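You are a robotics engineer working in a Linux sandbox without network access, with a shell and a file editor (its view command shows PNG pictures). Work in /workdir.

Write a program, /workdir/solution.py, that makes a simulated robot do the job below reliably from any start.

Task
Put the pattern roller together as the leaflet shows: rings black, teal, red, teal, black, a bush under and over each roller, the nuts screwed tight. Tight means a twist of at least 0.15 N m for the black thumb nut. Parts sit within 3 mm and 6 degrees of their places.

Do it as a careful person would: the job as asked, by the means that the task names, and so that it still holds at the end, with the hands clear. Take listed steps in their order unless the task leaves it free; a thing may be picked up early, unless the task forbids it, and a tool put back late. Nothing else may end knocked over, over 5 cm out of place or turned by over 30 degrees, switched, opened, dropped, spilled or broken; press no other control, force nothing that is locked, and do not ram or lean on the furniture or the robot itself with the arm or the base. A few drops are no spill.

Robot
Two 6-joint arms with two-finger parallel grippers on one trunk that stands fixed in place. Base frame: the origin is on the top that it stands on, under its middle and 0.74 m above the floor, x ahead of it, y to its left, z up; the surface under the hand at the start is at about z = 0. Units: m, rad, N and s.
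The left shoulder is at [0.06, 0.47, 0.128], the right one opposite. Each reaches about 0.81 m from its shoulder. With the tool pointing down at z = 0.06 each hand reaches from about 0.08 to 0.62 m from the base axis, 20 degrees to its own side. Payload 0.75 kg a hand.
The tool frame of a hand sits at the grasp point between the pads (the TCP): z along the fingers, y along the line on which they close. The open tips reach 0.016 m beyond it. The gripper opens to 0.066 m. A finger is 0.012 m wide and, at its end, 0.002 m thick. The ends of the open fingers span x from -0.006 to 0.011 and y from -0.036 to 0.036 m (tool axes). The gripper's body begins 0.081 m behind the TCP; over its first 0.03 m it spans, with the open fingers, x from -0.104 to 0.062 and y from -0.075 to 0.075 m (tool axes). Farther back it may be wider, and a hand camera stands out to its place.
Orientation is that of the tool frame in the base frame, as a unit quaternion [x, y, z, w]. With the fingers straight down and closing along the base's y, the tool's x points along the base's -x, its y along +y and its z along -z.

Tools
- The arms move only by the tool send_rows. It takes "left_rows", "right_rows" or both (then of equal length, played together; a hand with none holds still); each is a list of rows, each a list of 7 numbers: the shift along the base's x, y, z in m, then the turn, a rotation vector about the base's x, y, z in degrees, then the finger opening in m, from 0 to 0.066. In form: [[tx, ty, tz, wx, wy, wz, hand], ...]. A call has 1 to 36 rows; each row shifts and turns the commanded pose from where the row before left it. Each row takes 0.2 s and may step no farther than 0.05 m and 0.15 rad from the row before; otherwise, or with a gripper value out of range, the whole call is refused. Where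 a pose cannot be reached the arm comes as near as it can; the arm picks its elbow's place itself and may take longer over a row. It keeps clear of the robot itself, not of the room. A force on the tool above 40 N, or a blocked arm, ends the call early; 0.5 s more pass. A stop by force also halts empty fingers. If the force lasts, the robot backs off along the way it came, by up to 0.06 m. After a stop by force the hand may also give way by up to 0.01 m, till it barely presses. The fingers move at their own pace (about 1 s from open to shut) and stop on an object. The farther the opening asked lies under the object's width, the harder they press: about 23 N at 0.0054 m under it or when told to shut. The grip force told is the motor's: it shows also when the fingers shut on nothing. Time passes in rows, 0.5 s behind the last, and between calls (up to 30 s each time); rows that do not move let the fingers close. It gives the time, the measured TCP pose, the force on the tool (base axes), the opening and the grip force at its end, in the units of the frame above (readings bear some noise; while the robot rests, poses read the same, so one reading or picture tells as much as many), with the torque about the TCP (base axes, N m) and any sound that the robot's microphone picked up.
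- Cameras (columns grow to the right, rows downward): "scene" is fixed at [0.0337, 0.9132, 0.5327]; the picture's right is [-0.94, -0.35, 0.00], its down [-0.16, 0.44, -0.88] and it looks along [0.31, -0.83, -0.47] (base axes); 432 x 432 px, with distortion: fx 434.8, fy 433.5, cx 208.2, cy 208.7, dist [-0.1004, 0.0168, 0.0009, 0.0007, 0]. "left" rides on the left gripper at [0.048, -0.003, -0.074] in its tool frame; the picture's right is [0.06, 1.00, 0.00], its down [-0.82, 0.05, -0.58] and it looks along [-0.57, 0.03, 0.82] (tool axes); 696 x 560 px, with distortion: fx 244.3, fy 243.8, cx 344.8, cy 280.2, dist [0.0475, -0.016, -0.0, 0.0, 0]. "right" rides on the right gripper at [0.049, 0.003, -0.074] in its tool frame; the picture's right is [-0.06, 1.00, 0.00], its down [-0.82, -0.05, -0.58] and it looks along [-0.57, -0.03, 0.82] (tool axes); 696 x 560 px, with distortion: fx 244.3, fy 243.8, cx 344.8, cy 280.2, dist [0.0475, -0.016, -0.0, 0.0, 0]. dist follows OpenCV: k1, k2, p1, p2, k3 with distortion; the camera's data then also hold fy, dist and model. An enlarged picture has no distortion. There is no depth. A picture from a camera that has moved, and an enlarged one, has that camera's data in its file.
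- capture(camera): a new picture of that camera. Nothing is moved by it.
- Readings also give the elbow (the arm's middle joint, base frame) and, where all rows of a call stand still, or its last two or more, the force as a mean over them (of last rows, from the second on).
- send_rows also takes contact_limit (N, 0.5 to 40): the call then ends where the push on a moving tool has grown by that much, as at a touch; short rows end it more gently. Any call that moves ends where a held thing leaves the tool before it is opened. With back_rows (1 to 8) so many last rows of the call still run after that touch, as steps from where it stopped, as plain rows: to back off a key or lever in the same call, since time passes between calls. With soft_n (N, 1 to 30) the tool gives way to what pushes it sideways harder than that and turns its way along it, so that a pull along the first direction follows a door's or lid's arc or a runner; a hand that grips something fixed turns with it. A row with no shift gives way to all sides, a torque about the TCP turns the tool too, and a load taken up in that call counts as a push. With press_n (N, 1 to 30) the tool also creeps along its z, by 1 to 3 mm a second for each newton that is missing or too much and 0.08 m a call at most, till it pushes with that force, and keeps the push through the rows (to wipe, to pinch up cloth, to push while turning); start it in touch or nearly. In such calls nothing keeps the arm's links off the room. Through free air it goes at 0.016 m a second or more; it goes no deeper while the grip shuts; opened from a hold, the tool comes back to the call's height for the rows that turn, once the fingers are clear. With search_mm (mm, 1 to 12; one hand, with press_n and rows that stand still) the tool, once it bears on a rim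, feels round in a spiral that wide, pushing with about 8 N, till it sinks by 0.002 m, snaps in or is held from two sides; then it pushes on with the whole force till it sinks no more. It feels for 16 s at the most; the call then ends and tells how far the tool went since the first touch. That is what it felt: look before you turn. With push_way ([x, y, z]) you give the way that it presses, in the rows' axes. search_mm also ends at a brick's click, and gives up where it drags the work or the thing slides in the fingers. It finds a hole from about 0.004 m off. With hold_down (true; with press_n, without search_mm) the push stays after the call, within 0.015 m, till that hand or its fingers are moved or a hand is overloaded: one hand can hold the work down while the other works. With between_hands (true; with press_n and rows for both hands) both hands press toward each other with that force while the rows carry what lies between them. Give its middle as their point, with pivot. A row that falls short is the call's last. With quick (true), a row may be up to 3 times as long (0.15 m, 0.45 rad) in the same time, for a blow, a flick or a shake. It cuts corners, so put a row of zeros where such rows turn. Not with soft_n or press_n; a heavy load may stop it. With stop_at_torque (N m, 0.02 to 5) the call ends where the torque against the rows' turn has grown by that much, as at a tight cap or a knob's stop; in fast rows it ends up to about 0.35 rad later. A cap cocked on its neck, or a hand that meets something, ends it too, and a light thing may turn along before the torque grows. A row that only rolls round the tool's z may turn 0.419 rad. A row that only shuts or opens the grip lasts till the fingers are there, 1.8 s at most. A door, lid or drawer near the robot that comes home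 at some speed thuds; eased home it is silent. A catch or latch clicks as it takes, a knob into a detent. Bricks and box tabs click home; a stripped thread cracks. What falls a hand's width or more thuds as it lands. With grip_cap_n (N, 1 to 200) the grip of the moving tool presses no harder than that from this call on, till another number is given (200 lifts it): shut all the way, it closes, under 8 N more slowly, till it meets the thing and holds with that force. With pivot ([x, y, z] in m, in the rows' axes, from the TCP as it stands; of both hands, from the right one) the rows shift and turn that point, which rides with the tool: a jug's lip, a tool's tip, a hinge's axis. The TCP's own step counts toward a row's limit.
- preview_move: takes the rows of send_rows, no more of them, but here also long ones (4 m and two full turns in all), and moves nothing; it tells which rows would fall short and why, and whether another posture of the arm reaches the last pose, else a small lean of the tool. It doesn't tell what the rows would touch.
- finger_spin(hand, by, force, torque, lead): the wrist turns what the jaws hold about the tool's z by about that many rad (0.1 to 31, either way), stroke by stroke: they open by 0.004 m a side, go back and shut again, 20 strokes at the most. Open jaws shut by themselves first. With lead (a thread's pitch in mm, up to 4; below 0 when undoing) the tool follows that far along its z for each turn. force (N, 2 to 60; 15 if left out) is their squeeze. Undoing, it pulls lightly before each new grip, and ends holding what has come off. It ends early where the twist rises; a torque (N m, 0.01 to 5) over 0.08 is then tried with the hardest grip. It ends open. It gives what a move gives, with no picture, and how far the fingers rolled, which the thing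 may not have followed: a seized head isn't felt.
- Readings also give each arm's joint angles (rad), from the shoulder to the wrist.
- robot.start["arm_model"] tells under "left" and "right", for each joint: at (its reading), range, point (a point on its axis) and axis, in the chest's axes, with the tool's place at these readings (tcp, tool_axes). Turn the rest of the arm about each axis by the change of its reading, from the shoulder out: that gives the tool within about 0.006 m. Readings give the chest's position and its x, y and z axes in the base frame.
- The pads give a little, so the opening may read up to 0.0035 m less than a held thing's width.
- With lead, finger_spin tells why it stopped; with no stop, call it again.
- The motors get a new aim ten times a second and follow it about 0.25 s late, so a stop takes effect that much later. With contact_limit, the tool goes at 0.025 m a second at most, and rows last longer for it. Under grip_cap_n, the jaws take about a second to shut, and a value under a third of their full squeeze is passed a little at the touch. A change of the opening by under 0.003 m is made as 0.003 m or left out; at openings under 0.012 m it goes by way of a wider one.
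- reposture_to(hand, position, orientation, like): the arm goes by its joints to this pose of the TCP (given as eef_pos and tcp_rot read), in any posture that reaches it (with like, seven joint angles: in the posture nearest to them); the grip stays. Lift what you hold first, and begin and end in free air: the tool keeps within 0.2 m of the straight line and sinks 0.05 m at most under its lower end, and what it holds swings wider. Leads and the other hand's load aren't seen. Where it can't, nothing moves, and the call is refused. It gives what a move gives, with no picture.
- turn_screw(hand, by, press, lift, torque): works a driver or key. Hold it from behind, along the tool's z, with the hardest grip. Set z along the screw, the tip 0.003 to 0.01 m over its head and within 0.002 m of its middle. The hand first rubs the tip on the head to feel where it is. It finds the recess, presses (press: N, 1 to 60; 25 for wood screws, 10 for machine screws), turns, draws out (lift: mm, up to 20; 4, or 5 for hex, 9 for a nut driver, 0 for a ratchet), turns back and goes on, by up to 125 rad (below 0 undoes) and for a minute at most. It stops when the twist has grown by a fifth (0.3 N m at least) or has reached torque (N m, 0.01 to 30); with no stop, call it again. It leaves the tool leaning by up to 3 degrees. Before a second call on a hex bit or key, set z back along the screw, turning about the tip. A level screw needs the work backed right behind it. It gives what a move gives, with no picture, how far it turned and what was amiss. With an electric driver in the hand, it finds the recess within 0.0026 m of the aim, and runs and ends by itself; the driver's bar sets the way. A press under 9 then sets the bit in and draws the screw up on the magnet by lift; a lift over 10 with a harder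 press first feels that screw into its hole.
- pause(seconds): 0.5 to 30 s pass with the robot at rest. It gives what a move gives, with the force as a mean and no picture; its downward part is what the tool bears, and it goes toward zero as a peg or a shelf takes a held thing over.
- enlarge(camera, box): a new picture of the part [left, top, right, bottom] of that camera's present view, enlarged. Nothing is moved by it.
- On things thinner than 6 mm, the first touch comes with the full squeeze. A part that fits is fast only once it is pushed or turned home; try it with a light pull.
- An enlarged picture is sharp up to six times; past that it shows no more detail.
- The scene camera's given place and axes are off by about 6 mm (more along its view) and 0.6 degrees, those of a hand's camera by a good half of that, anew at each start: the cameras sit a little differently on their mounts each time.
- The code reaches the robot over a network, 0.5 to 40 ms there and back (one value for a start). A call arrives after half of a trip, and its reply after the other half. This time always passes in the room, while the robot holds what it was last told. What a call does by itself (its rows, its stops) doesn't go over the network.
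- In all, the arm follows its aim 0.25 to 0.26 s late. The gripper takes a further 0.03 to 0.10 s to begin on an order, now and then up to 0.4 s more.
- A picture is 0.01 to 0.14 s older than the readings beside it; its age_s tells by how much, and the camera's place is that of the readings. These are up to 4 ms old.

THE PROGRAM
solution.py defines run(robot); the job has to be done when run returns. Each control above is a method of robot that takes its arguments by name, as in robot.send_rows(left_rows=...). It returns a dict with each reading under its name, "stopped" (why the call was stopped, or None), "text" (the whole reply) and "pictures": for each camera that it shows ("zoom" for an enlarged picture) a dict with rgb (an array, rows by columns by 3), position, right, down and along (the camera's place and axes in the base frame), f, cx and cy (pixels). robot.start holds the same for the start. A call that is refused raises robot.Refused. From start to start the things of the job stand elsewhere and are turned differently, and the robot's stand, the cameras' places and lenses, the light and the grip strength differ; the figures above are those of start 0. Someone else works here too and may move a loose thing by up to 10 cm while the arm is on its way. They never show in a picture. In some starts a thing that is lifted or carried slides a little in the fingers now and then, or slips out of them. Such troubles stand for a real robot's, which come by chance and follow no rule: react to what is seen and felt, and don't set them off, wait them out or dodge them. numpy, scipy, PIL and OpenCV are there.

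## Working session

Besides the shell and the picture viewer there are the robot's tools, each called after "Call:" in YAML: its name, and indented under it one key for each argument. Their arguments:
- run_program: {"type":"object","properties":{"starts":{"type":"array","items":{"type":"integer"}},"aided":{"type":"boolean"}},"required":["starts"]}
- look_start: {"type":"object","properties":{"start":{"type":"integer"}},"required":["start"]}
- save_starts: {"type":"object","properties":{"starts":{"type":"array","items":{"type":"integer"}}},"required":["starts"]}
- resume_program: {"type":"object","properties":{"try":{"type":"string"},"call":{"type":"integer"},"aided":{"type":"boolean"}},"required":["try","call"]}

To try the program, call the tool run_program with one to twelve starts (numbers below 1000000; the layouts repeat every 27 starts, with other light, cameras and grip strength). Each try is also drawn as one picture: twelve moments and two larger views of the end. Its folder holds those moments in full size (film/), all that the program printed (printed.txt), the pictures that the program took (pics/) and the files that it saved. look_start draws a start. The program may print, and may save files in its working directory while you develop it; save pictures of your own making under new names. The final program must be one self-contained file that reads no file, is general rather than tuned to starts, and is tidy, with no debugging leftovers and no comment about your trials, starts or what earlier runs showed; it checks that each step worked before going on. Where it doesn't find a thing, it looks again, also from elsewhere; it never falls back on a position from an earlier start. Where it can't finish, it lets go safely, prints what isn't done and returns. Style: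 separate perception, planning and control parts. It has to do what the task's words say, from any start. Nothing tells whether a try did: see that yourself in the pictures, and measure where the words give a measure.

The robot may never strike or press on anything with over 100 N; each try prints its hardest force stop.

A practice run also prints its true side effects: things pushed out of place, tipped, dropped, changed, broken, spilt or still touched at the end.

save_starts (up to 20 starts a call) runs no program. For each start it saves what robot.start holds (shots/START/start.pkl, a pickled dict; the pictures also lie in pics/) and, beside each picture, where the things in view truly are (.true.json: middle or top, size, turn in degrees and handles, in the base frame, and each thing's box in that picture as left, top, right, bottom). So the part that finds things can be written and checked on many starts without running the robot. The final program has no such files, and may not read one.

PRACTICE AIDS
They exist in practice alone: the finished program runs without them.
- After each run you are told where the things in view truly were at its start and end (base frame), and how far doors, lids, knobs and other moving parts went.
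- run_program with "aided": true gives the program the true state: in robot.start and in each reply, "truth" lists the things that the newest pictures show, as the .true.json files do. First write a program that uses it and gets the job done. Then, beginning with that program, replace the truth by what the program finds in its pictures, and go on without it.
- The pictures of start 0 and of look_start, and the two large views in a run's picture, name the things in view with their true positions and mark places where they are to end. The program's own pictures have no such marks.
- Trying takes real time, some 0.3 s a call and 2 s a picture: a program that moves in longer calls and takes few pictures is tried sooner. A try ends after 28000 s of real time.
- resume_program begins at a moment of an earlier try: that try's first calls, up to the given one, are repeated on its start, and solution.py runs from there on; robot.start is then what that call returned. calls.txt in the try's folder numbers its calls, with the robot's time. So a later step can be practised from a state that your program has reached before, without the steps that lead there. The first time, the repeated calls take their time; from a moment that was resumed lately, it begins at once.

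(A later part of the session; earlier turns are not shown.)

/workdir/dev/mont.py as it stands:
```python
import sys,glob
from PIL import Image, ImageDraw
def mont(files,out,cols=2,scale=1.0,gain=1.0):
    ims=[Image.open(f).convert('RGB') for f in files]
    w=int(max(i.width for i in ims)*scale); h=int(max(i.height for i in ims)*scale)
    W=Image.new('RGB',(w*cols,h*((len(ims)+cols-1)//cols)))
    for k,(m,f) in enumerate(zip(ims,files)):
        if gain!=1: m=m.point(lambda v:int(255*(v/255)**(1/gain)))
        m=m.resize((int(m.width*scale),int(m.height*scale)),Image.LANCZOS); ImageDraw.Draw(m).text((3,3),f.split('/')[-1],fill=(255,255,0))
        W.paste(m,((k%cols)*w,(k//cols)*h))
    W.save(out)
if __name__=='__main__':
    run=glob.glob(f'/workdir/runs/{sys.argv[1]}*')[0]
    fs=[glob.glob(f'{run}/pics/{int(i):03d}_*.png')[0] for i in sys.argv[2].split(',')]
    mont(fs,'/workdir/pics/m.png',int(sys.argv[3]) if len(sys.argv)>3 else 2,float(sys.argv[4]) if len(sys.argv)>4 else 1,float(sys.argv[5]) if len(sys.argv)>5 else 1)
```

Call:
run_program:
  starts: [183,185,196,84,85,87,94,98,103,133,102,104]

```text
start 183: the program ran to its end; ended at 172 s after 72 calls; force stops 0; side effects: none; picture: runs/036_start183/film.png
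truly, at the start (base frame, m): white bush middle [0.396, 0.047, 0.019], turned -25.0 degrees; white bush middle [0.512, 0.367, 0.019], turned 160.0 degrees; white bush middle [0.403, 0.313, 0.019], turned -23.0 degrees; white bush middle [0.293, 0.435, 0.019], turned -158.0 degrees; foam feed roller middle [0.482, -0.168, 0.062], turned 121.0 degrees; black stripe ring middle [0.441, 0.41, 0.021], turned -179.0 degrees; teal dot ring middle [0.233, 0.069, 0.023], turned -141.0 degrees; red leaf ring middle [0.277, 0.215, 0.032], turned 11.0 degrees; teal dot ring middle [0.181, 0.353, 0.021], turned -40.0 degrees; black stripe ring middle [0.402, 0.197, 0.021], turned -10.0 degrees; roller handle middle [0.265, -0.277, 0.07], turned -90.0 degrees; blue side plate middle [0.455, 0.04, 0.029], turned -90.0 degrees; black thumb nut middle [0.528, -0.238, 0.01], turned -19.0 degrees; black thumb nut middle [0.325, -0.251, 0.024], turned 12.0 degrees; black thumb nut middle [0.35, -0.205, 0.024], turned -163.0 degrees; roller cage middle [0.33, 0.04, 0.094], turned -90.0 degrees
truly, at the end (base frame, m): white bush middle [0.396, 0.047, 0.019], turned -25.0 degrees; white bush middle [0.512, 0.367, 0.019], turned 160.0 degrees; white bush middle [0.403, 0.313, 0.019], turned -23.0 degrees; white bush middle [0.293, 0.435, 0.019], turned -158.0 degrees; foam feed roller middle [0.482, -0.168, 0.062], turned 121.0 degrees; black stripe ring middle [0.441, 0.41, 0.021], turned -179.0 degrees; teal dot ring middle [0.233, 0.069, 0.023], turned -141.0 degrees; red leaf ring middle [0.277, 0.215, 0.032], turned 11.0 degrees; teal dot ring middle [0.181, 0.353, 0.021], turned -40.0 degrees; black stripe ring middle [0.402, 0.197, 0.021], turned -10.0 degrees; roller handle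 middle [0.265, -0.277, 0.07], turned -90.0 degrees; blue side plate middle [0.455, 0.04, 0.029], turned -90.0 degrees; black thumb nut middle [0.528, -0.238, 0.01], turned -19.0 degrees; black thumb nut middle [0.325, -0.251, 0.024], turned 12.0 degrees; black thumb nut middle [0.35, -0.205, 0.024], turned -163.0 degrees; cork block middle [0.35, -0.49, 0.014], turned 0.0 degrees

start 185: the program ran to its end; ended at 287 s after 107 calls; force stops 0; side effects: none; picture: runs/036_start185/film.png
truly, at the start (base frame, m): white bush middle [0.399, 0.051, 0.019], turned 84.0 degrees; white bush middle [0.494, 0.425, 0.019], turned -133.0 degrees; white bush middle [0.329, 0.378, 0.019], turned 88.0 degrees; white bush middle [0.396, 0.401, 0.019], turned 48.0 degrees; foam feed roller middle [0.336, -0.165, 0.062], turned 179.0 degrees; black stripe ring middle [0.396, 0.3, 0.021], turned 86.0 degrees; teal dot ring middle [0.265, 0.21, 0.023], turned -90.0 degrees; red leaf ring middle [0.187, 0.233, 0.032], turned 41.0 degrees; teal dot ring middle [0.252, 0.074, 0.023], turned -90.0 degrees; black stripe ring middle [0.381, 0.196, 0.021], turned 49.0 degrees; roller handle middle [0.265, -0.277, 0.07], turned -90.0 degrees; blue side plate middle [0.455, 0.04, 0.029], turned -90.0 degrees; black thumb nut middle [0.431, -0.378, 0.024], turned 151.0 degrees; black thumb nut middle [0.337, -0.449, 0.012], turned 80.0 degrees; black thumb nut middle [0.368, -0.241, 0.024], turned 89.0 degrees; roller cage middle [0.33, 0.04, 0.094], turned -90.0 degrees
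truly, at the end (base frame, m): white bush middle [0.399, 0.051, 0.019], turned 84.0 degrees; white bush middle [0.494, 0.425, 0.019], turned -133.0 degrees; white bush middle [0.329, 0.378, 0.019], turned 88.0 degrees; white bush middle [0.396, 0.401, 0.019], turned 48.0 degrees; foam feed roller middle [0.336, -0.165, 0.062], turned 179.0 degrees; black stripe ring middle [0.396, 0.3, 0.021], turned 86.0 degrees; teal dot ring middle [0.265, 0.21, 0.023], turned -90.0 degrees; red leaf ring middle [0.187, 0.233, 0.032], turned 41.0 degrees; teal dot ring middle [0.252, 0.074, 0.023], turned -90.0 degrees; black stripe ring middle [0.381, 0.196, 0.021], turned 49.0 degrees; roller handle middle [0.265, -0.277, 0.07], turned -90.0 degrees; blue side plate middle [0.455, 0.04, 0.029], turned -90.0 degrees; black thumb nut middle [0.431, -0.378, 0.024], turned 151.0 degrees; black thumb nut middle [0.337, -0.449, 0.012], turned 80.0 degrees; black thumb nut middle [0.368, -0.241, 0.024], turned 89.0 degrees; cork block middle [0.35, -0.49, 0.014], turned 0.0 degrees

start 196: the program ran to its end; ended at 250 s after 116 calls; force stops 0; side effects: none; picture: runs/036_start196/film.png
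truly, at the start (base frame, m): white bush middle [0.402, 0.099, 0.019], turned -90.0 degrees; white bush middle [0.196, 0.403, 0.019], turned -164.0 degrees; white bush middle [0.389, 0.366, 0.019], turned -52.0 degrees; white bush middle [0.453, 0.452, 0.011], turned -179.0 degrees; foam feed roller middle [0.386, -0.162, 0.062], turned -72.0 degrees; black stripe ring middle [0.33, 0.429, 0.021], turned 168.0 degrees; teal dot ring middle [0.224, 0.059, 0.023], turned -16.0 degrees; red leaf ring middle [0.32, 0.334, 0.032], turned 50.0 degrees; teal dot ring middle [0.178, 0.176, 0.02], turned -17.0 degrees; black stripe ring middle [0.379, 0.162, 0.021], turned -85.0 degrees; roller handle middle [0.265, -0.277, 0.07], turned -90.0 degrees; blue side plate middle [0.455, 0.04, 0.029], turned -90.0 degrees; black thumb nut middle [0.556, -0.278, 0.01], turned 89.0 degrees; black thumb nut middle [0.288, -0.153, 0.024], turned -109.0 degrees; black thumb nut middle [0.418, -0.359, 0.024], turned 11.0 degrees; roller cage middle [0.33, 0.04, 0.094], turned -90.0 degrees
truly, at the end (base frame, m): white bush middle [0.402, 0.099, 0.019], turned -90.0 degrees; white bush middle [0.196, 0.403, 0.019], turned -164.0 degrees; white bush middle [0.389, 0.366, 0.019], turned -52.0 degrees; white bush middle [0.453, 0.452, 0.011], turned -179.0 degrees; foam feed roller middle [0.386, -0.162, 0.062], turned -72.0 degrees; black stripe ring middle [0.33, 0.429, 0.021], turned 168.0 degrees; teal dot ring middle [0.224, 0.059, 0.023], turned -16.0 degrees; red leaf ring middle [0.32, 0.334, 0.032], turned 50.0 degrees; teal dot ring middle [0.178, 0.176, 0.02], turned -17.0 degrees; black stripe ring middle [0.379, 0.162, 0.021], turned -85.0 degrees; roller handle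 middle [0.265, -0.277, 0.07], turned -90.0 degrees; blue side plate middle [0.455, 0.04, 0.029], turned -90.0 degrees; black thumb nut middle [0.487, -0.318, 0.024], turned 20.0 degrees; black thumb nut middle [0.288, -0.153, 0.024], turned -109.0 degrees; black thumb nut middle [0.418, -0.359, 0.024], turned 11.0 degrees; cork block middle [0.35, -0.49, 0.014], turned 0.0 degrees

start 84: the program ran to its end; ended at 218 s after 94 calls; force stops 0; side effects: none; picture: runs/036_start84/film.png
truly, at the start (base frame, m): white bush middle [0.414, 0.088, 0.019], turned 17.0 degrees; white bush middle [0.468, 0.405, 0.019], turned -41.0 degrees; white bush middle [0.424, 0.284, 0.019], turned -135.0 degrees; white bush middle [0.527, 0.353, 0.005], turned -19.0 degrees; foam feed roller middle [0.393, -0.066, 0.062], turned 1.0 degrees; black stripe ring middle [0.209, 0.418, 0.021], turned 79.0 degrees; teal dot ring middle [0.206, 0.159, 0.023], turned 123.0 degrees; red leaf ring middle [0.167, 0.258, 0.027], turned -10.0 degrees; teal dot ring middle [0.273, 0.266, 0.023], turned 21.0 degrees; black stripe ring middle [0.344, 0.17, 0.021], turned -132.0 degrees; roller handle middle [0.265, -0.277, 0.07], turned -90.0 degrees; blue side plate middle [0.455, 0.04, 0.029], turned -90.0 degrees; black thumb nut middle [0.475, -0.319, 0.024], turned -79.0 degrees; black thumb nut middle [0.196, -0.255, 0.024], turned -68.0 degrees; black thumb nut middle [0.129, -0.147, 0.012], turned -140.0 degrees; roller cage middle [0.33, 0.04, 0.094], turned -90.0 degrees
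truly, at the end (base frame, m): white bush middle [0.414, 0.088, 0.019], turned 17.0 degrees; white bush middle [0.468, 0.405, 0.019], turned -41.0 degrees; white bush middle [0.424, 0.284, 0.019], turned -135.0 degrees; white bush middle [0.527, 0.353, 0.005], turned -19.0 degrees; foam feed roller middle [0.393, -0.066, 0.062], turned 1.0 degrees; black stripe ring middle [0.209, 0.418, 0.021], turned 79.0 degrees; teal dot ring middle [0.206, 0.159, 0.023], turned 123.0 degrees; red leaf ring middle [0.167, 0.258, 0.027], turned -10.0 degrees; teal dot ring middle [0.273, 0.266, 0.023], turned 21.0 degrees; black stripe ring middle [0.344, 0.17, 0.021], turned -132.0 degrees; roller handle middle [0.265, -0.277, 0.07], turned -90.0 degrees; blue side plate middle [0.455, 0.04, 0.029], turned -90.0 degrees; black thumb nut middle [0.475, -0.319, 0.024], turned -79.0 degrees; black thumb nut middle [0.196, -0.255, 0.024], turned -68.0 degrees; black thumb nut middle [0.429, -0.219, 0.024], turned 40.0 degrees; cork block middle [0.35, -0.49, 0.014], turned 0.0 degrees

start 85: the program ran to its end; ended at 284 s after 151 calls; force stops 0; side effects: none; picture: runs/036_start85/film.png
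truly, at the start (base frame, m): white bush middle [0.341, 0.181, 0.019], turned 84.0 degrees; white bush middle [0.358, 0.405, 0.019], turned 2.0 degrees; white bush middle [0.451, 0.327, 0.019], turned -147.0 degrees; white bush middle [0.418, 0.266, 0.019], turned 9.0 degrees; foam feed roller middle [0.367, -0.137, 0.062], turned -26.0 degrees; black stripe ring middle [0.212, 0.411, 0.021], turned 76.0 degrees; teal dot ring middle [0.195, 0.161, 0.023], turned 13.0 degrees; red leaf ring middle [0.317, 0.296, 0.032], turned -161.0 degrees; teal dot ring middle [0.197, 0.291, 0.023], turned 104.0 degrees; black stripe ring middle [0.444, 0.196, 0.021], turned -23.0 degrees; roller handle middle [0.265, -0.277, 0.07], turned -90.0 degrees; blue side plate middle [0.455, 0.04, 0.029], turned -90.0 degrees; black thumb nut middle [0.557, -0.378, 0.01], turned -10.0 degrees; black thumb nut middle [0.394, -0.426, 0.01], turned -91.0 degrees; black thumb nut middle [0.329, -0.208, 0.024], turned -35.0 degrees; roller cage middle [0.33, 0.04, 0.094], turned -90.0 degrees
truly, at the end (base frame, m): white bush middle [0.341, 0.181, 0.019], turned 84.0 degrees; white bush middle [0.358, 0.405, 0.019], turned 2.0 degrees; white bush middle [0.451, 0.327, 0.019], turned -147.0 degrees; white bush middle [0.418, 0.266, 0.019], turned 9.0 degrees; foam feed roller middle [0.367, -0.137, 0.062], turned -26.0 degrees; black stripe ring middle [0.212, 0.411, 0.021], turned 76.0 degrees; teal dot ring middle [0.195, 0.161, 0.023], turned 13.0 degrees; red leaf ring middle [0.317, 0.296, 0.032], turned -161.0 degrees; teal dot ring middle [0.197, 0.291, 0.023], turned 104.0 degrees; black stripe ring middle [0.444, 0.196, 0.021], turned -23.0 degrees; roller handle middle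 [0.265, -0.277, 0.07], turned -90.0 degrees; blue side plate middle [0.455, 0.04, 0.029], turned -90.0 degrees; black thumb nut middle [0.209, -0.039, 0.024], turned -53.0 degrees; black thumb nut middle [0.469, -0.281, 0.024], turned -76.0 degrees; black thumb nut middle [0.329, -0.208, 0.024], turned -35.0 degrees; cork block middle [0.35, -0.49, 0.014], turned 0.0 degrees

start 87: the program ran to its end; ended at 259 s after 120 calls; force stops 0; side effects: none; picture: runs/036_start87/film.png
truly, at the start (base frame, m): white bush middle [0.388, 0.054, 0.019], turned -74.0 degrees; white bush middle [0.334, 0.419, 0.019], turned -131.0 degrees; white bush middle [0.39, 0.421, 0.019], turned 166.0 degrees; white bush middle [0.502, 0.374, 0.019], turned -133.0 degrees; foam feed roller middle [0.487, -0.161, 0.062], turned 107.0 degrees; black stripe ring middle [0.265, 0.435, 0.021], turned 170.0 degrees; teal dot ring middle [0.255, 0.301, 0.023], turned -131.0 degrees; red leaf ring middle [0.365, 0.34, 0.032], turned -90.0 degrees; teal dot ring middle [0.171, 0.116, 0.018], turned -66.0 degrees; black stripe ring middle [0.479, 0.236, 0.021], turned -106.0 degrees; roller handle middle [0.265, -0.277, 0.07], turned -90.0 degrees; blue side plate middle [0.455, 0.04, 0.029], turned -90.0 degrees; black thumb nut middle [0.571, -0.375, 0.012], turned -139.0 degrees; black thumb nut middle [0.169, -0.206, 0.01], turned -29.0 degrees; roller cage middle [0.33, 0.04, 0.094], turned -90.0 degrees; roller board middle [0.35, 0.02, 0.027], turned -90.0 degrees
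truly, at the end (base frame, m): white bush middle [0.388, 0.054, 0.019], turned -74.0 degrees; white bush middle [0.334, 0.419, 0.019], turned -131.0 degrees; white bush middle [0.39, 0.421, 0.019], turned 166.0 degrees; white bush middle [0.502, 0.374, 0.019], turned -133.0 degrees; foam feed roller middle [0.487, -0.161, 0.062], turned 107.0 degrees; black stripe ring middle [0.265, 0.435, 0.021], turned 170.0 degrees; teal dot ring middle [0.255, 0.301, 0.023], turned -131.0 degrees; red leaf ring middle [0.365, 0.34, 0.032], turned -90.0 degrees; teal dot ring middle [0.171, 0.116, 0.018], turned -66.0 degrees; black stripe ring middle [0.479, 0.236, 0.021], turned -106.0 degrees; roller handle middle [0.265, -0.277, 0.07], turned -90.0 degrees; blue side plate middle [0.455, 0.04, 0.029], turned -90.0 degrees; black thumb nut middle [0.208, -0.04, 0.024], turned 68.0 degrees; black thumb nut middle [0.42, -0.313, 0.024], turned 69.0 degrees; black thumb nut middle [0.49, -0.34, 0.024], turned -84.0 degrees; cork block middle [0.35, -0.49, 0.014], turned 0.0 degrees

start 94: the program ran to its end; ended at 233 s after 118 calls; force stops 0; side effects: none; picture: runs/036_start94/film.png
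truly, at the start (base frame, m): white bush middle [0.338, 0.228, 0.019], turned 82.0 degrees; white bush middle [0.499, 0.271, 0.019], turned 148.0 degrees; white bush middle [0.448, 0.325, 0.019], turned 127.0 degrees; white bush middle [0.372, 0.413, 0.019], turned -29.0 degrees; foam feed roller middle [0.343, -0.106, 0.062], turned -176.0 degrees; black stripe ring middle [0.45, 0.392, 0.021], turned -110.0 degrees; teal dot ring middle [0.266, 0.34, 0.023], turned -128.0 degrees; red leaf ring middle [0.172, 0.293, 0.028], turned -35.0 degrees; teal dot ring middle [0.177, 0.119, 0.02], turned -164.0 degrees; black stripe ring middle [0.4, 0.172, 0.021], turned 18.0 degrees; roller handle middle [0.265, -0.277, 0.07], turned -90.0 degrees; blue side plate middle [0.455, 0.04, 0.029], turned -90.0 degrees; black thumb nut middle [0.492, -0.36, 0.024], turned -23.0 degrees; black thumb nut middle [0.318, -0.437, 0.01], turned 162.0 degrees; black thumb nut middle [0.246, -0.163, 0.024], turned 25.0 degrees; cork block middle [0.35, -0.49, 0.014], turned 0.0 degrees
truly, at the end (base frame, m): white bush middle [0.338, 0.228, 0.019], turned 82.0 degrees; white bush middle [0.499, 0.271, 0.019], turned 148.0 degrees; white bush middle [0.448, 0.325, 0.019], turned 127.0 degrees; white bush middle [0.372, 0.413, 0.019], turned -29.0 degrees; foam feed roller middle [0.343, -0.106, 0.062], turned -176.0 degrees; black stripe ring middle [0.45, 0.392, 0.021], turned -110.0 degrees; teal dot ring middle [0.266, 0.34, 0.023], turned -128.0 degrees; red leaf ring middle [0.172, 0.293, 0.028], turned -35.0 degrees; teal dot ring middle [0.177, 0.119, 0.02], turned -164.0 degrees; black stripe ring middle [0.4, 0.172, 0.021], turned 18.0 degrees; roller handle middle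 [0.265, -0.277, 0.07], turned -90.0 degrees; blue side plate middle [0.455, 0.04, 0.029], turned -90.0 degrees; black thumb nut middle [0.492, -0.36, 0.024], turned -23.0 degrees; black thumb nut middle [0.469, -0.28, 0.024], turned -82.0 degrees; black thumb nut middle [0.246, -0.163, 0.024], turned 25.0 degrees; cork block middle [0.35, -0.49, 0.014], turned 0.0 degrees

start 98: the program ran to its end; ended at 221 s after 95 calls; force stops 0; side effects: none; picture: runs/036_start98/film.png
truly, at the start (base frame, m): white bush middle [0.421, 0.162, 0.019], turned 52.0 degrees; white bush middle [0.368, 0.371, 0.019], turned -58.0 degrees; white bush middle [0.442, 0.453, 0.005], turned -5.0 degrees; white bush middle [0.476, 0.381, 0.019], turned 46.0 degrees; foam feed roller middle [0.381, -0.082, 0.062], turned -83.0 degrees; black stripe ring middle [0.188, 0.376, 0.021], turned 168.0 degrees; teal dot ring middle [0.246, 0.119, 0.023], turned -104.0 degrees; red leaf ring middle [0.19, 0.28, 0.032], turned -114.0 degrees; teal dot ring middle [0.283, 0.238, 0.023], turned -80.0 degrees; black stripe ring middle [0.365, 0.24, 0.021], turned -90.0 degrees; roller handle middle [0.227, -0.109, 0.043], turned 34.0 degrees; blue side plate middle [0.455, 0.04, 0.029], turned -90.0 degrees; black thumb nut middle [0.507, -0.391, 0.024], turned -88.0 degrees; black thumb nut middle [0.414, -0.298, 0.024], turned 7.0 degrees; black thumb nut middle [0.131, -0.011, 0.012], turned -100.0 degrees; roller cage middle [0.33, 0.04, 0.094], turned -90.0 degrees
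truly, at the end (base frame, m): white bush middle [0.421, 0.162, 0.019], turned 52.0 degrees; white bush middle [0.368, 0.371, 0.019], turned -58.0 degrees; white bush middle [0.442, 0.453, 0.005], turned -5.0 degrees; white bush middle [0.476, 0.381, 0.019], turned 46.0 degrees; foam feed roller middle [0.381, -0.082, 0.062], turned -83.0 degrees; black stripe ring middle [0.188, 0.376, 0.021], turned 168.0 degrees; teal dot ring middle [0.246, 0.119, 0.023], turned -104.0 degrees; red leaf ring middle [0.19, 0.28, 0.032], turned -114.0 degrees; teal dot ring middle [0.283, 0.238, 0.023], turned -80.0 degrees; black stripe ring middle [0.365, 0.24, 0.021], turned -90.0 degrees; roller handle middle [0.227, -0.109, 0.043], turned 34.0 degrees; blue side plate middle [0.455, 0.04, 0.029], turned -90.0 degrees; black thumb nut middle [0.507, -0.391, 0.024], turned -88.0 degrees; black thumb nut middle [0.414, -0.298, 0.024], turned 7.0 degrees; black thumb nut middle [0.43, -0.219, 0.024], turned -113.0 degrees; cork block middle [0.35, -0.49, 0.014], turned 0.0 degrees

start 103: the program ran to its end; ended at 246 s after 119 calls; force stops 0; side effects: none; picture: runs/036_start103/film.png
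truly, at the start (base frame, m): white bush middle [0.508, 0.02, 0.019], turned -99.0 degrees; white bush middle [0.514, 0.409, 0.019], turned 149.0 degrees; white bush middle [0.431, 0.341, 0.019], turned -116.0 degrees; white bush middle [0.438, 0.259, 0.019], turned -170.0 degrees; foam feed roller middle [0.32, -0.153, 0.062], turned -20.0 degrees; black stripe ring middle [0.205, 0.407, 0.021], turned 94.0 degrees; teal dot ring middle [0.25, 0.134, 0.023], turned -24.0 degrees; red leaf ring middle [0.365, 0.34, 0.032], turned -90.0 degrees; teal dot ring middle [0.266, 0.321, 0.023], turned 0.0 degrees; black stripe ring middle [0.339, 0.168, 0.021], turned 0.0 degrees; roller handle middle [0.187, -0.225, 0.043], turned 7.0 degrees; blue side plate middle [0.455, 0.04, 0.029], turned -90.0 degrees; black thumb nut middle [0.51, -0.285, 0.024], turned 108.0 degrees; black thumb nut middle [0.22, -0.088, 0.024], turned 24.0 degrees; black thumb nut middle [0.151, -0.116, 0.01], turned 0.0 degrees; roller cage middle [0.33, 0.04, 0.094], turned -90.0 degrees
truly, at the end (base frame, m): white bush middle [0.508, 0.02, 0.019], turned -99.0 degrees; white bush middle [0.514, 0.409, 0.019], turned 149.0 degrees; white bush middle [0.431, 0.341, 0.019], turned -116.0 degrees; white bush middle [0.438, 0.259, 0.019], turned -170.0 degrees; foam feed roller middle [0.32, -0.153, 0.062], turned -20.0 degrees; black stripe ring middle [0.205, 0.407, 0.021], turned 94.0 degrees; teal dot ring middle [0.25, 0.134, 0.023], turned -24.0 degrees; red leaf ring middle [0.365, 0.34, 0.032], turned -90.0 degrees; teal dot ring middle [0.266, 0.321, 0.023], turned 0.0 degrees; black stripe ring middle [0.339, 0.168, 0.021], turned 0.0 degrees; roller handle middle [0.187,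 -0.225, 0.043], turned 7.0 degrees; blue side plate middle [0.455, 0.04, 0.029], turned -90.0 degrees; black thumb nut middle [0.51, -0.285, 0.024], turned 108.0 degrees; black thumb nut middle [0.22, -0.088, 0.024], turned 24.0 degrees; black thumb nut middle [0.449, -0.239, 0.024], turned 84.0 degrees; cork block middle [0.35, -0.49, 0.014], turned 0.0 degrees

start 133: the program ran to its end; ended at 180 s after 66 calls; force stops 0; side effects: none; picture: runs/036_start133/film.png
truly, at the start (base frame, m): white bush middle [0.5, 0.032, 0.019], turned -13.0 degrees; white bush middle [0.527, 0.325, 0.005], turned 112.0 degrees; white bush middle [0.435, 0.322, 0.019], turned 54.0 degrees; white bush middle [0.22, 0.411, 0.019], turned 12.0 degrees; foam feed roller middle [0.49, -0.09, 0.062], turned 90.0 degrees; black stripe ring middle [0.42, 0.411, 0.021], turned 2.0 degrees; teal dot ring middle [0.255, 0.29, 0.023], turned 94.0 degrees; red leaf ring middle [0.365, 0.34, 0.032], turned -90.0 degrees; teal dot ring middle [0.214, 0.106, 0.023], turned -21.0 degrees; black stripe ring middle [0.357, 0.212, 0.021], turned 53.0 degrees; roller handle middle [0.203, -0.219, 0.063], turned 3.0 degrees; blue side plate middle [0.455, 0.04, 0.029], turned -90.0 degrees; black thumb nut middle [0.463, -0.24, 0.024], turned 32.0 degrees; black thumb nut middle [0.149, -0.276, 0.01], turned 41.0 degrees; black thumb nut middle [0.338, -0.244, 0.024], turned 28.0 degrees; cork block middle [0.35, -0.49, 0.014], turned 0.0 degrees
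truly, at the end (base frame, m): white bush middle [0.5, 0.032, 0.019], turned -13.0 degrees; white bush middle [0.527, 0.325, 0.005], turned 112.0 degrees; white bush middle [0.435, 0.322, 0.019], turned 54.0 degrees; white bush middle [0.22, 0.411, 0.019], turned 12.0 degrees; foam feed roller middle [0.49, -0.09, 0.062], turned 90.0 degrees; black stripe ring middle [0.42, 0.411, 0.021], turned 2.0 degrees; teal dot ring middle [0.255, 0.29, 0.023], turned 94.0 degrees; red leaf ring middle [0.365, 0.34, 0.032], turned -90.0 degrees; teal dot ring middle [0.214, 0.106, 0.023], turned -21.0 degrees; black stripe ring middle [0.357, 0.212, 0.021], turned 53.0 degrees; roller handle middle [0.203, -0.219, 0.063], turned 3.0 degrees; blue side plate middle [0.455, 0.04, 0.029], turned -90.0 degrees; black thumb nut middle [0.463, -0.24, 0.024], turned 32.0 degrees; black thumb nut middle [0.149, -0.276, 0.01], turned 41.0 degrees; black thumb nut middle [0.338, -0.244, 0.024], turned 28.0 degrees; cork block middle [0.35, -0.49, 0.014], turned 0.0 degrees

start 102: the program ran to its end; ended at 245 s after 115 calls; force stops 0; side effects: none; picture: runs/036_start102/film.png
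truly, at the start (base frame, m): white bush middle [0.396, 0.047, 0.019], turned -25.0 degrees; white bush middle [0.512, 0.367, 0.019], turned 160.0 degrees; white bush middle [0.403, 0.313, 0.019], turned -23.0 degrees; white bush middle [0.293, 0.435, 0.019], turned -158.0 degrees; foam feed roller middle [0.482, -0.168, 0.062], turned 121.0 degrees; black stripe ring middle [0.441, 0.41, 0.021], turned -179.0 degrees; teal dot ring middle [0.233, 0.069, 0.023], turned -141.0 degrees; red leaf ring middle [0.277, 0.215, 0.032], turned 11.0 degrees; teal dot ring middle [0.181, 0.353, 0.021], turned -40.0 degrees; black stripe ring middle [0.402, 0.197, 0.021], turned -10.0 degrees; roller handle middle [0.265, -0.277, 0.07], turned -90.0 degrees; blue side plate middle [0.455, 0.04, 0.029], turned -90.0 degrees; black thumb nut middle [0.528, -0.238, 0.01], turned -19.0 degrees; black thumb nut middle [0.325, -0.251, 0.024], turned 12.0 degrees; black thumb nut middle [0.35, -0.205, 0.024], turned -163.0 degrees; roller cage middle [0.33, 0.04, 0.094], turned -90.0 degrees
truly, at the end (base frame, m): white bush middle [0.396, 0.047, 0.019], turned -25.0 degrees; white bush middle [0.512, 0.367, 0.019], turned 160.0 degrees; white bush middle [0.403, 0.313, 0.019], turned -23.0 degrees; white bush middle [0.293, 0.435, 0.019], turned -158.0 degrees; foam feed roller middle [0.482, -0.168, 0.062], turned 121.0 degrees; black stripe ring middle [0.441, 0.41, 0.021], turned -179.0 degrees; teal dot ring middle [0.233, 0.069, 0.023], turned -141.0 degrees; red leaf ring middle [0.277, 0.215, 0.032], turned 11.0 degrees; teal dot ring middle [0.181, 0.353, 0.021], turned -40.0 degrees; black stripe ring middle [0.402, 0.197, 0.021], turned -10.0 degrees; roller handle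 middle [0.265, -0.277, 0.07], turned -90.0 degrees; blue side plate middle [0.455, 0.04, 0.029], turned -90.0 degrees; black thumb nut middle [0.467, -0.316, 0.024], turned -33.0 degrees; black thumb nut middle [0.325, -0.251, 0.024], turned 12.0 degrees; black thumb nut middle [0.35, -0.205, 0.024], turned -163.0 degrees; cork block middle [0.35, -0.49, 0.014], turned 0.0 degrees

start 104: the program ran to its end; ended at 319 s after 126 calls; force stops 0; side effects: none; picture: runs/036_start104/film.png
truly, at the start (base frame, m): white bush middle [0.399, 0.051, 0.019], turned 84.0 degrees; white bush middle [0.494, 0.425, 0.019], turned -133.0 degrees; white bush middle [0.329, 0.378, 0.019], turned 88.0 degrees; white bush middle [0.396, 0.401, 0.019], turned 48.0 degrees; foam feed roller middle [0.336, -0.165, 0.062], turned 179.0 degrees; black stripe ring middle [0.396, 0.3, 0.021], turned 86.0 degrees; teal dot ring middle [0.265, 0.21, 0.023], turned -90.0 degrees; red leaf ring middle [0.187, 0.233, 0.032], turned 41.0 degrees; teal dot ring middle [0.252, 0.074, 0.023], turned -90.0 degrees; black stripe ring middle [0.381, 0.196, 0.021], turned 49.0 degrees; roller handle middle [0.265, -0.277, 0.07], turned -90.0 degrees; blue side plate middle [0.455, 0.04, 0.029], turned -90.0 degrees; black thumb nut middle [0.431, -0.378, 0.024], turned 151.0 degrees; black thumb nut middle [0.337, -0.449, 0.012], turned 80.0 degrees; black thumb nut middle [0.368, -0.241, 0.024], turned 89.0 degrees; roller cage middle [0.33, 0.04, 0.094], turned -90.0 degrees
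truly, at the end (base frame, m): white bush middle [0.399, 0.051, 0.019], turned 84.0 degrees; white bush middle [0.494, 0.425, 0.019], turned -133.0 degrees; white bush middle [0.329, 0.378, 0.019], turned 88.0 degrees; white bush middle [0.396, 0.401, 0.019], turned 48.0 degrees; foam feed roller middle [0.336, -0.165, 0.062], turned 179.0 degrees; black stripe ring middle [0.396, 0.3, 0.021], turned 86.0 degrees; teal dot ring middle [0.265, 0.21, 0.023], turned -90.0 degrees; red leaf ring middle [0.187, 0.233, 0.032], turned 41.0 degrees; teal dot ring middle [0.252, 0.074, 0.023], turned -90.0 degrees; black stripe ring middle [0.381, 0.196, 0.021], turned 49.0 degrees; roller handle middle [0.265, -0.277, 0.07], turned -90.0 degrees; blue side plate middle [0.455, 0.04, 0.029], turned -90.0 degrees; black thumb nut middle [0.431, -0.378, 0.024], turned 151.0 degrees; black thumb nut middle [0.337, -0.449, 0.012], turned 80.0 degrees; black thumb nut middle [0.368, -0.241, 0.024], turned 89.0 degrees; cork block middle [0.35, -0.49, 0.014], turned 0.0 degrees
```

```bash
cd /workdir && for r in 183 185 196 84 85 87 94 98 103 133 102 104; do echo "=== $r"; grep -v "settled\|at part\| left \[\|^   [a-su-z]\|^   teal\| grip " runs/036_start$r/out.txt | cut -c1-170; done | head -230
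```

```text
=== 183
   thumb nut (19,-246,25 t3 m0.91) (-5,-292,24 t3 m0.84) (199,-278,13 t50 m0.73)
  85 p20 step 0 call 46
 119 p22 examine thumb nut [(0.6, 1), (0.46, 139), (0.45, 83), (0.45, 91), (0.36, 42)] [ 198.2 -278.8   14.8]
 126 p24 examine thumb nut [(0.64, 1), (0.64, 1), (0.44, 80), (0.44, 86), (0.44, 76)] [ 197.5 -279.3   13.2]
 126 p24 restage right (0, 0.0) True [-120.  -60.   30.] 0.65 [-0.2  0.  -1. ]
 134 p25 before 0.25 109 [-1.   0.1  0.2] [ 0.2 -0.5 -6.1]
the thumb nut isn't where it was
 138 p27 examine thumb nut [(0.53, 1), (0.52, 1), (0.48, 100), (0.46, 101), (0.45, 80)] [ 199.4 -279.5   13.5]
 143 p29 examine thumb nut [(0.59, 1), (0.59, 1), (0.59, 1), (0.47, 77), (0.42, 100)] [ 197.1 -279.6   13.3]
the thumb nut can't be gripped where it lies
 147 p31 examine thumb nut [(0.65, 1), (0.65, 1), (0.51, 53), (0.51, 77), (0.48, 88)] [ 197.2 -279.5   13. ]
 153 p33 examine thumb nut [(0.5, 13), (0.49, 1), (0.43, 79), (0.42, 50), (0.4, 86)] [ 197.8 -278.2   14.6]
 161 p35 examine thumb nut [(0.53, 1), (0.52, 2), (0.52, 2), (0.44, 73), (0.43, 100)] [ 199.  -279.8   13.4]
the thumb nut can't be gripped where it lies
 172 p35 end cpu 75
=== 185
   thumb nut (37,-282,24 t8 m0.88) (101,-418,25 t3 m0.84) (8,-490,10 t87 m0.45)
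  96 p19 step 0 call 45
the thumb nut isn't where it was
no thumb nut was found
no thumb nut was found
 287 p46 end cpu 104
=== 196
   thumb nut (88,-400,24 t3 m0.89) (-42,-194,24 t6 m0.83) (230,-320,11 t5 m0.76)
  99 p19 step 0 call 46
 133 p21 examine thumb nut [(0.79, 145), (0.79, 145), (0.78, 145), (0.53, 152)] [ 226.4 -318.4   13.7]
 139 p23 examine thumb nut [(0.77, 145), (0.77, 145), (0.77, 145), (0.77, 145), (0.77, 145)] [ 225.3 -317.8   12.1]
 139 p23 restage right (90, 0.0) False [ 160. -360.   30.] 0.98 [-0.9  0.   0.3]
 150 p24 before 0.85 126 [ 0.7 -0.8  0.5] [ 0.4 -0.3 -0.1]
 156 p25 held 0.84 94 [ 1.2 -0.   0.7] [0.3 0.1 0.7]
 161 p27 held 0.86 94 [-0.2 -0.   0.3] [-0.  -0.1 -0.1]
 172 p29 examine thumb nut [(0.87, 91), (0.86, 91), (0.43, 7), (0.43, 129), (0.42, 137)] [ 161.4 -360.2   27.7]
 178 p31 examine thumb nut [(0.83, 91), (0.83, 91), (0.83, 91), (0.44, 153), (0.42, 78)] [ 160.3 -360.2   27.6]
 178 p31 restage right (0, 0.0) True [-120.  -60.   30.] 0.48 [-0.8  0.  -0.6]
 186 p32 before 0.81 83 [1.6 0.7 0.8] [ 0.2  0.4 -1. ]
 193 p33 held 0.92 61 [ 0.1 -0.1 -0.4] [-0.   0.9  0.4]
 201 p35 held 0.65 62 [-0.6 -0.   1.8] [-0.2  1.6 -0. ]
 212 p37 examine thumb nut [(0.8, 0), (0.79, 0), (0.58, 77), (0.56, 82), (0.56, 74)] [-116.7  -63.9   26.7]
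 219 p39 examine thumb nut [(0.76, 1), (0.76, 1), (0.75, 1), (0.57, 70), (0.5, 137)] [-116.2  -62.    28. ]
 219 p39 plan right 0.070 [ 0.  0. -1.] 0.037 0.022
 224 p40 before 0.71 110 [ 0.2  0.2 -0.2] [-0.2  0.2 -1.4]
 229 p41 held 0.56 65 [ 0.7 -0.1  0.7] [0.5 1.  0.1]
 229 p41 GOT right [ 0.  0. -1.]
 234 p43 held 0.77 64 [-0.8 -0.1  1. ] [-0.  -1.5 -0. ]
 250 p43 end cpu 80
=== 84
   thumb nut (145,-359,25 t3 m0.88) (-134,-296,25 t1 m0.84) (-203,-186,15 t4 m0.72)
 103 p20 step 0 call 47
 138 p22 examine thumb nut [(0.75, 91), (0.74, 91), (0.4, 11), (0.37, 6), (0.37, 129)] [-200.  -187.8   12.3]
 143 p24 examine thumb nut [(0.76, 92), (0.76, 92), (0.76, 92), (0.43, 15), (0.42, 148)] [-200.2 -188.3   12.4]
 143 p24 restage right (0, 0.0) True [-120.  -40.   30.] 1.36 [ 0.9  0.  -0.5]
 157 p25 before 0.79 110 [ 1.  -0.8  0.4] [-1.2 -1.1 -0.1]
 162 p26 held 0.72 70 [-0.3  0.   1. ] [-0.1  0.4 -0.1]
 168 p28 held 0.77 72 [ 0.1 -0.1  0.1] [0.6 0.7 0.8]
 182 p30 examine thumb nut [(0.75, 0), (0.74, 0), (0.48, 136), (0.46, 136), (0.45, 135)] [-121.9  -43.2   26.6]
 188 p32 examine thumb nut [(0.77, 0), (0.77, 0), (0.77, 0), (0.57, 81), (0.55, 84)] [-122.6  -43.1   25.3]
 188 p32 plan right 0.20 [ 0.  0. -1.] 0.037 0.037
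 194 p33 before 0.58 109 [-0.3  0.2  0.7] [-0.   0.1  3.4]
 200 p34 held 0.70 71 [-0.7 -0.   1.6] [0.2 0.1 0. ]
 200 p34 GOT right [ 0.  0. -1.]
 206 p36 held 0.71 71 [ 0.1  0.  -0. ] [ 0.3 -1.3 -0.1]
 218 p36 end cpu 69
=== 85
   thumb nut (-1,-249,24 t1 m0.87) (64,-467,10 t1 m0.80) (227,-419,10 t134 m0.64)
  87 p19 step 0 call 45
 120 p21 examine thumb nut [(0.4, 1), (0.38, 4), (0.34, 93), (0.34, 87), (0.33, 90)] [  63.4 -465.8   15. ]
 126 p23 examine thumb nut [(0.58, 1), (0.58, 1), (0.58, 1), (0.46, 81), (0.42, 75)] [  65.1 -465.2   12.6]
 126 p23 plan right 0.020 [ 0.  0. -1.] 0.037 0.022
 132 p24 before 0.61 110 [-0.4  0.1  0.2] [0.4 0.3 0. ]
 138 p25 held 0.56 68 [-0.8 -0.1  0.4] [0.1 0.2 0. ]
 138 p25 GOT right [ 0. -0. -1.]
 141 p27 held 0.70 68 [-0.6 -0.   1.4] [-0.1 -0.4  0.1]
 153 p29 examine thumb nut [(0.79, 134), (0.79, 134), (0.63, 74), (0.58, 73), (0.47, 138)] [ 227.6 -418.2   13.1]
 159 p31 examine thumb nut [(0.71, 136), (0.71, 136), (0.71, 137), (0.71, 136), (0.7, 143)] [ 226.7 -418.4   12.3]
 159 p31 restage right (90, 0.0) False [-120.  -80.   30.] 0.85 [ 1.  0. -0.]
 170 p32 before 0.71 79 [ 0.1 -0.1  0.3] [-0.  -0.2  0.8]
 178 p33 held 0.91 44 [-0.3  0.   0.9] [-0.1  3.1 -0.1]
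 184 p35 held 0.95 42 [-0.3 -0.1  1.3] [0.1 0.4 0.3]
 194 p37 examine thumb nut [(0.87, 91), (0.87, 91), (0.55, 136), (0.54, 136), (0.49, 75)] [-120.3  -81.6   27.2]
 199 p39 examine thumb nut [(0.84, 92), (0.84, 92), (0.83, 92), (0.44, 86), (0.41, 133)] [-120.6  -82.1   26.4]
 199 p39 restage right (0, 0.0) True [-120.  -40.   30.] 1.31 [ 0.9  0.  -0.5]
 208 p40 before 0.77 108 [ 0.1  0.8 -0.1] [0.8 1.7 0.4]
 215 p41 held 0.87 69 [-1.1 -0.   1.3] [0.1 0.7 0.2]
 220 p43 held 0.88 69 [ 0.2  0.  -0.4] [-0.   0.6 -0.1]
 232 p45 examine thumb nut [(0.81, 0), (0.52, 136), (0.51, 135), (0.5, 136), (0.3, 11)] [-125.2  -35.8   26.3]
the thumb nut isn't where it was
 242 p48 examine thumb nut [(0.82, 0), (0.82, 0), (0.71, 81), (0.63, 73), (0.58, 101)] [-124.5  -37.1   25.5]
 248 p50 examine thumb nut [(0.77, 1), (0.77, 1), (0.77, 1), (0.53, 82), (0.52, 72)] [-123.6  -35.7   26.7]
 248 p50 plan right 0.020 [ 0.  0. -1.] 0.037 0.022
 252 p51 before 0.69 109 [-0.1 -0.2 -0.5] [-0.5 -0.4 -2.6]
 265 p52 held 0.65 65 [ 0.5 -0.   0.4] [ 0.6  0.8 -0.1]
 265 p52 GOT right [ 0.  0. -1.]
 267 p54 held 0.61 65 [-0.2 -0.   0.3] [-0.2 -0.6  0.1]
 284 p54 end cpu 88
=== 87
   thumb nut (90,-353,25 t1 m0.87) (245,-420,13 t6 m0.65) (-161,-247,11 t3 m0.65)
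  96 p19 step 0 call 45
 130 p21 examine thumb nut [(0.46, 0), (0.45, 0), (0.39, 85), (0.39, 78), (0.37, 88)] [-161.9 -248.    15.1]
 140 p23 examine thumb nut [(0.54, 0), (0.54, 0), (0.42, 14), (0.38, 76), (0.37, 135)] [-159.4 -246.6   14. ]
 151 p25 examine thumb nut [(0.55, 0), (0.55, 0), (0.42, 5), (0.36, 7), (0.29, 98)] [-161.2 -246.1   11.9]
 151 p25 plan right 0.18 [ 0.  0. -1.] 0.037 0.022
 163 p26 before 0.51 111 [ 1.7 -1.3  0.7] [-0.2 -0.8  0.4]
 168 p27 held 0.65 66 [-0.4 -0.1  1. ] [0.2 0.6 0.2]
 168 p27 GOT right [ 0.  0. -1.]
 174 p29 held 0.73 66 [-1.  -0.   1.4] [ 0.9 -0.6 -0.1]
 187 p31 examine thumb nut [(0.65, 98), (0.36, 133), (0.35, 135), (0.34, 139), (0.29, 14)] [ 241.1 -415.6   13.7]
 191 p33 examine thumb nut [(0.66, 91), (0.65, 91), (0.34, 134), (0.33, 86), (0.3, 141)] [ 241.9 -414.7   13.3]
 191 p33 restage right (0, 0.0) True [-120.  -40.   30.] 0.66 [ 0.8  0.  -0.6]
 199 p34 before 0.65 110 [-1.1  0.6  1.1] [0.1 0.  1.5]
 204 p35 held 0.61 65 [-1.1  0.1  0.7] [0.2 0.9 0.1]
 216 p37 held 0.88 66 [-0.  -0.2  2.5] [-0.2  3.2 -0.1]
 228 p39 examine thumb nut [(0.61, 1), (0.6, 0), (0.47, 136), (0.47, 135), (0.47, 136)] [-120.6  -41.7   26.6]
 235 p41 examine thumb nut [(0.72, 0), (0.72, 0), (0.72, 0), (0.52, 86), (0.52, 137)] [-120.1  -42.3   25.7]
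 235 p41 plan right 0.19 [ 0.  0. -1.] 0.037 0.022
 241 p42 before 0.68 110 [0.1 0.5 1. ] [-0.4  0.1  3.3]
 246 p43 held 0.67 65 [-1.7 -0.2  2.2] [ 0.   0.8 -0. ]
 246 p43 GOT right [ 0. -0. -1.]
 248 p45 held 0.65 83 [ 0.1  0.  -0.3] [ 0.3 -0.9 -0.1]
 259 p45 end cpu 77
=== 94
   thumb nut (162,-400,25 t2 m0.90) (-84,-204,24 t1 m0.89) (-13,-477,9 t144 m0.70)
  83 p19 step 0 call 45
 116 p21 examine thumb nut [(0.72, 146), (0.71, 146), (0.71, 146), (0.71, 146), (0.54, 90)] [ -11.5 -477.3   11.3]
 122 p23 examine thumb nut [(0.71, 145), (0.71, 145), (0.71, 145), (0.71, 145), (0.71, 145)] [ -12.2 -476.8   10.7]
 122 p23 restage right (90, 0.0) False [ 120. -280.   30.] 1.72 [0.6 0.  0.8]
 131 p24 before 0.58 123 [ 0.1 -0.2  0.5] [ 0.1 -0.  -1.6]
 136 p25 held 0.74 90 [-0.7  0.1  0.6] [-0.2  0.5  0.3]
 141 p27 held 0.88 91 [-0.3 -0.   0.8] [-0.   0.1 -0.4]
 153 p29 examine thumb nut [(0.87, 86), (0.87, 90), (0.86, 90), (0.41, 142), (0.41, 140)] [ 117.9 -282.8   28.3]
 158 p31 examine thumb nut [(0.86, 86), (0.85, 84), (0.85, 84), (0.85, 84), (0.84, 84)] [ 117.5 -281.4   28.4]
 158 p31 restage right (0, 0.0) True [-120.  -40.   30.] 0.54 [ 0.6  0.  -0.8]
 167 p32 before 0.63 109 [-1.6  0.1 -0.6] [ 0.6  0.5 -0.4]
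 177 p33 held 0.65 67 [-0.3 -0.   2.8] [0.3 1.3 0.2]
 183 p35 held 0.83 68 [ 0.8 -0.  -1.9] [-0.1 -2.2 -0.3]
 194 p37 examine thumb nut [(0.74, 0), (0.73, 0), (0.52, 137), (0.51, 136), (0.49, 137)] [-118.6  -42.    27.6]
 200 p39 examine thumb nut [(0.78, 0), (0.78, 0), (0.77, 0), (0.55, 76), (0.51, 140)] [-120.   -42.    26.3]
 200 p39 plan right 0.090 [ 0.  0. -1.] 0.037 0.037
 207 p40 before 0.70 109 [0.2 0.3 1.1] [-0.2  0.4  0.6]
 214 p41 held 0.76 66 [-1.2 -0.1  1.8] [-0.2  0.1 -0.1]
 214 p41 GOT right [-0. -0. -1.]
 221 p43 held 0.63 65 [-0.1  0.2 -0.3] [ 1.5  1.9 -0.2]
 233 p43 end cpu 76
=== 98
   thumb nut (84,-339,24 t2 m0.91) (177,-431,26 t2 m0.88) (-200,-51,10 t91 m0.79)
  97 p18 step 0 call 44
 132 p20 examine thumb nut [(0.73, 91), (0.73, 91), (0.73, 91), (0.39, 127), (0.38, 3)] [-198.3  -51.2   12.5]
 141 p22 examine thumb nut [(0.8, 90), (0.8, 90), (0.8, 90), (0.8, 90), (0.8, 90)] [-197.6  -51.3   14.3]
 141 p22 restage right (0, 0.0) True [-120.  -40.   30.] 0.69 [ 0.8  0.  -0.6]
 148 p23 before 0.80 110 [ 0.6 -0.4 -0.1] [-0.   0.3  0.2]
 153 p24 held 0.64 66 [-1.6  0.1  0.9] [0.3 0.  0.2]
 158 p26 held 0.88 67 [-0.1 -0.1  0.3] [ 0.1  0.5 -0.2]
 176 p28 examine thumb nut [(0.79, 0), (0.79, 0), (0.58, 83), (0.57, 84), (0.56, 100)] [-119.2  -41.1   26.5]
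 187 p30 examine thumb nut [(0.72, 2), (0.72, 2), (0.72, 1), (0.47, 69), (0.44, 80)] [-117.6  -39.9   28. ]
 187 p30 plan right 0.11 [ 0.  0. -1.] 0.037 0.022
 191 p31 before 0.66 109 [ 0.3 -0.1 -0.3] [ 0.  -0.1  0.3]
 204 p32 held 0.81 66 [-2.  -0.   1.5] [ 0.4 -1.2 -0.1]
 204 p32 GOT right [-0.  0. -1.]
 209 p34 held 0.83 66 [-0.3 -0.   0.6] [ 0.1 -0.3 -0.1]
 221 p34 end cpu 78
=== 103
   thumb nut (-110,-129,23 t2 m0.89) (180,-326,25 t1 m0.85) (-180,-157,10 t147 m0.71)
  88 p19 step 0 call 45
 123 p21 examine thumb nut [(0.68, 146), (0.68, 146), (0.68, 146), (0.67, 146), (0.43, 80)] [-178.9 -157.1   12.3]
 129 p23 examine thumb nut [(0.72, 146), (0.72, 146), (0.71, 146), (0.71, 146), (0.71, 146)] [-179.  -156.8   10.8]
 129 p23 restage right (90, 0.0) False [ 120. -280.   30.] 1.18 [-0.8  0.   0.6]
 145 p24 before 0.72 127 [0.9 0.3 1.2] [-0.1 -0.3  0.9]
 150 p25 held 0.76 97 [-0.   0.   0.7] [0.  0.1 0.3]
 155 p27 held 0.67 96 [-0.  -0.1  1. ] [ 0.1 -2.2  0.1]
 165 p29 examine thumb nut [(0.87, 91), (0.87, 91), (0.86, 91), (0.61, 79), (0.58, 137)] [ 121.  -276.1   27.9]
 171 p31 examine thumb nut [(0.86, 92), (0.86, 92), (0.85, 92), (0.85, 91), (0.84, 97)] [ 121.7 -276.7   27. ]
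 171 p31 restage right (0, 0.0) True [-120.  -40.   30.] 0.48 [-0.8  0.  -0.6]
 179 p32 before 0.86 84 [0.8 0.5 1. ] [-0.   0.   1.2]
 186 p33 held 0.92 52 [ 1.  -0.   0.8] [-0.3 -1.5 -0. ]
 194 p35 held 0.90 51 [-0.1 -0.1 -0. ] [ 0.1 -0.2 -0.3]
 206 p37 examine thumb nut [(0.86, 0), (0.86, 0), (0.68, 85), (0.6, 137), (0.6, 81)] [-119.2  -39.4   25.9]
 212 p39 examine thumb nut [(0.8, 1), (0.8, 1), (0.8, 1), (0.6, 72), (0.55, 130)] [-118.8  -38.1   27.8]
 212 p39 plan right 0.080 [ 0.  0. -1.] 0.037 0.022
 218 p40 before 0.74 109 [-0.  -0.1 -0.4] [-0.3  0.1  2.7]
 229 p41 held 0.73 68 [-0.8 -0.1  2. ] [ 0.2 -0.1  0. ]
 229 p41 GOT right [-0.  0. -1.]
 234 p43 held 0.66 68 [ 0.1  0.  -0.2] [-0.1 -1.  -0.1]
 246 p43 end cpu 77
=== 133
   thumb nut (8,-285,24 t1 m0.91) (133,-281,24 t1 m0.87) (-180,-317,12 t143 m0.71)
  99 p20 step 0 call 47
 132 p22 examine thumb nut [(0.8, 145), (0.8, 145), (0.8, 145), (0.8, 145), (0.52, 146)] [-180.1 -317.2   12. ]
 140 p24 examine thumb nut [(0.72, 146), (0.72, 146), (0.72, 146), (0.72, 146), (0.72, 146)] [-179.4 -318.8   11.5]
the thumb nut can't be gripped where it lies
 147 p26 examine thumb nut [(0.65, 146), (0.65, 146), (0.65, 146), (0.65, 146), (0.41, 136)] [-179.4 -318.6   11.3]
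 153 p28 examine thumb nut [(0.72, 145), (0.72, 145), (0.72, 145), (0.72, 145), (0.72, 145)] [-180.1 -317.4   11.8]
the thumb nut can't be gripped where it lies
 161 p30 examine thumb nut [(0.79, 145), (0.79, 145), (0.79, 145), (0.78, 145), (0.54, 148)] [-180.2 -317.2   12.3]
 168 p32 examine thumb nut [(0.71, 146), (0.7, 146), (0.7, 146), (0.7, 146), (0.7, 146)] [-179.7 -318.9   11.4]
the thumb nut can't be gripped where it lies
 180 p32 end cpu 82
=== 102
   thumb nut (20,-246,24 t2 m0.89) (-5,-292,24 t1 m0.85) (199,-278,12 t49 m0.72)
  94 p19 step 0 call 46
 128 p21 examine thumb nut [(0.43, 91), (0.42, 148), (0.42, 149), (0.42, 86), (0.36, 40)] [ 198.1 -276.3   12.7]
 135 p23 examine thumb nut [(0.59, 1), (0.45, 103), (0.44, 100), (0.42, 147), (0.42, 86)] [ 197.4 -279.1   13.8]
 135 p23 restage right (0, 0.0) True [-120.  -60.   30.] 0.60 [-0.2  0.  -1. ]
 143 p24 before 0.24 110 [-1.   0.3 -0.2] [ 0.8 -0.5 -4.9]
the thumb nut isn't where it was
 149 p26 examine thumb nut [(0.6, 0), (0.58, 1), (0.51, 100), (0.48, 100), (0.44, 79)] [ 199.1 -280.    13.8]
 157 p28 examine thumb nut [(0.58, 1), (0.55, 3), (0.48, 95), (0.44, 5), (0.39, 86)] [ 199.1 -278.5   14.9]
the thumb nut can't be gripped where it lies
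 163 p30 examine thumb nut [(0.57, 2), (0.54, 3), (0.45, 94), (0.43, 93), (0.43, 89)] [ 199.5 -278.7   16.2]
 170 p32 examine thumb nut [(0.55, 1), (0.54, 1), (0.53, 1), (0.5, 100), (0.43, 80)] [ 197.3 -280.4   13.2]
 175 p34 examine thumb nut [(0.63, 0), (0.63, 0), (0.63, 0), (0.58, 0), (0.41, 101)] [ 199.3 -280.1   13.6]
 175 p34 restage right (0, 0.0) True [-120.  -60.   30.] 1.24 [-0.2  0.  -1. ]
 184 p35 before 0.51 111 [1.  1.5 0.3] [-0.1 -0.6  0.1]
 195 p36 held 0.84 69 [ 0.4 -0.   1.9] [ 0.1 -0.1  0.1]
 201 p38 held 0.77 69 [-0.1  0.   1. ] [-0.2  2.8  0.2]
 211 p40 examine thumb nut [(0.79, 1), (0.67, 12), (0.66, 69), (0.58, 72), (0.55, 137)] [-121.5  -60.3   28.3]
 217 p42 examine thumb nut [(0.82, 0), (0.81, 0), (0.54, 76), (0.48, 65), (0.46, 88)] [-121.8  -62.8   26.8]
 217 p42 plan right 0.35 [ 0.  0. -1.] 0.037 0.022
 222 p43 before 0.79 111 [0.2 1.2 1. ] [-0.5 -0.7 -0.6]
 228 p44 held 0.82 66 [1.1 0.  1.7] [0.5 0.1 0. ]
 228 p44 GOT right [ 0.  0. -1.]
 233 p46 held 0.79 66 [-0.2 -0.   0.2] [-0.4 -0.5  0.1]
 245 p46 end cpu 84
=== 104
   thumb nut (37,-282,24 t6 m0.90) (101,-418,25 t1 m0.87)
  85 p18 step 0 call 42
no thumb nut was found
no thumb nut was found
no thumb nut was found
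 319 p54 end cpu 118
```

```bash
cd /workdir && python dev/mv.py 036_start183 21,22,24,25,27,29 3 0.7 && ls runs/036_start183/pics | head -5
```

```text
000_left.json
000_left.png
000_right.json
000_right.png
000_scene.json
```

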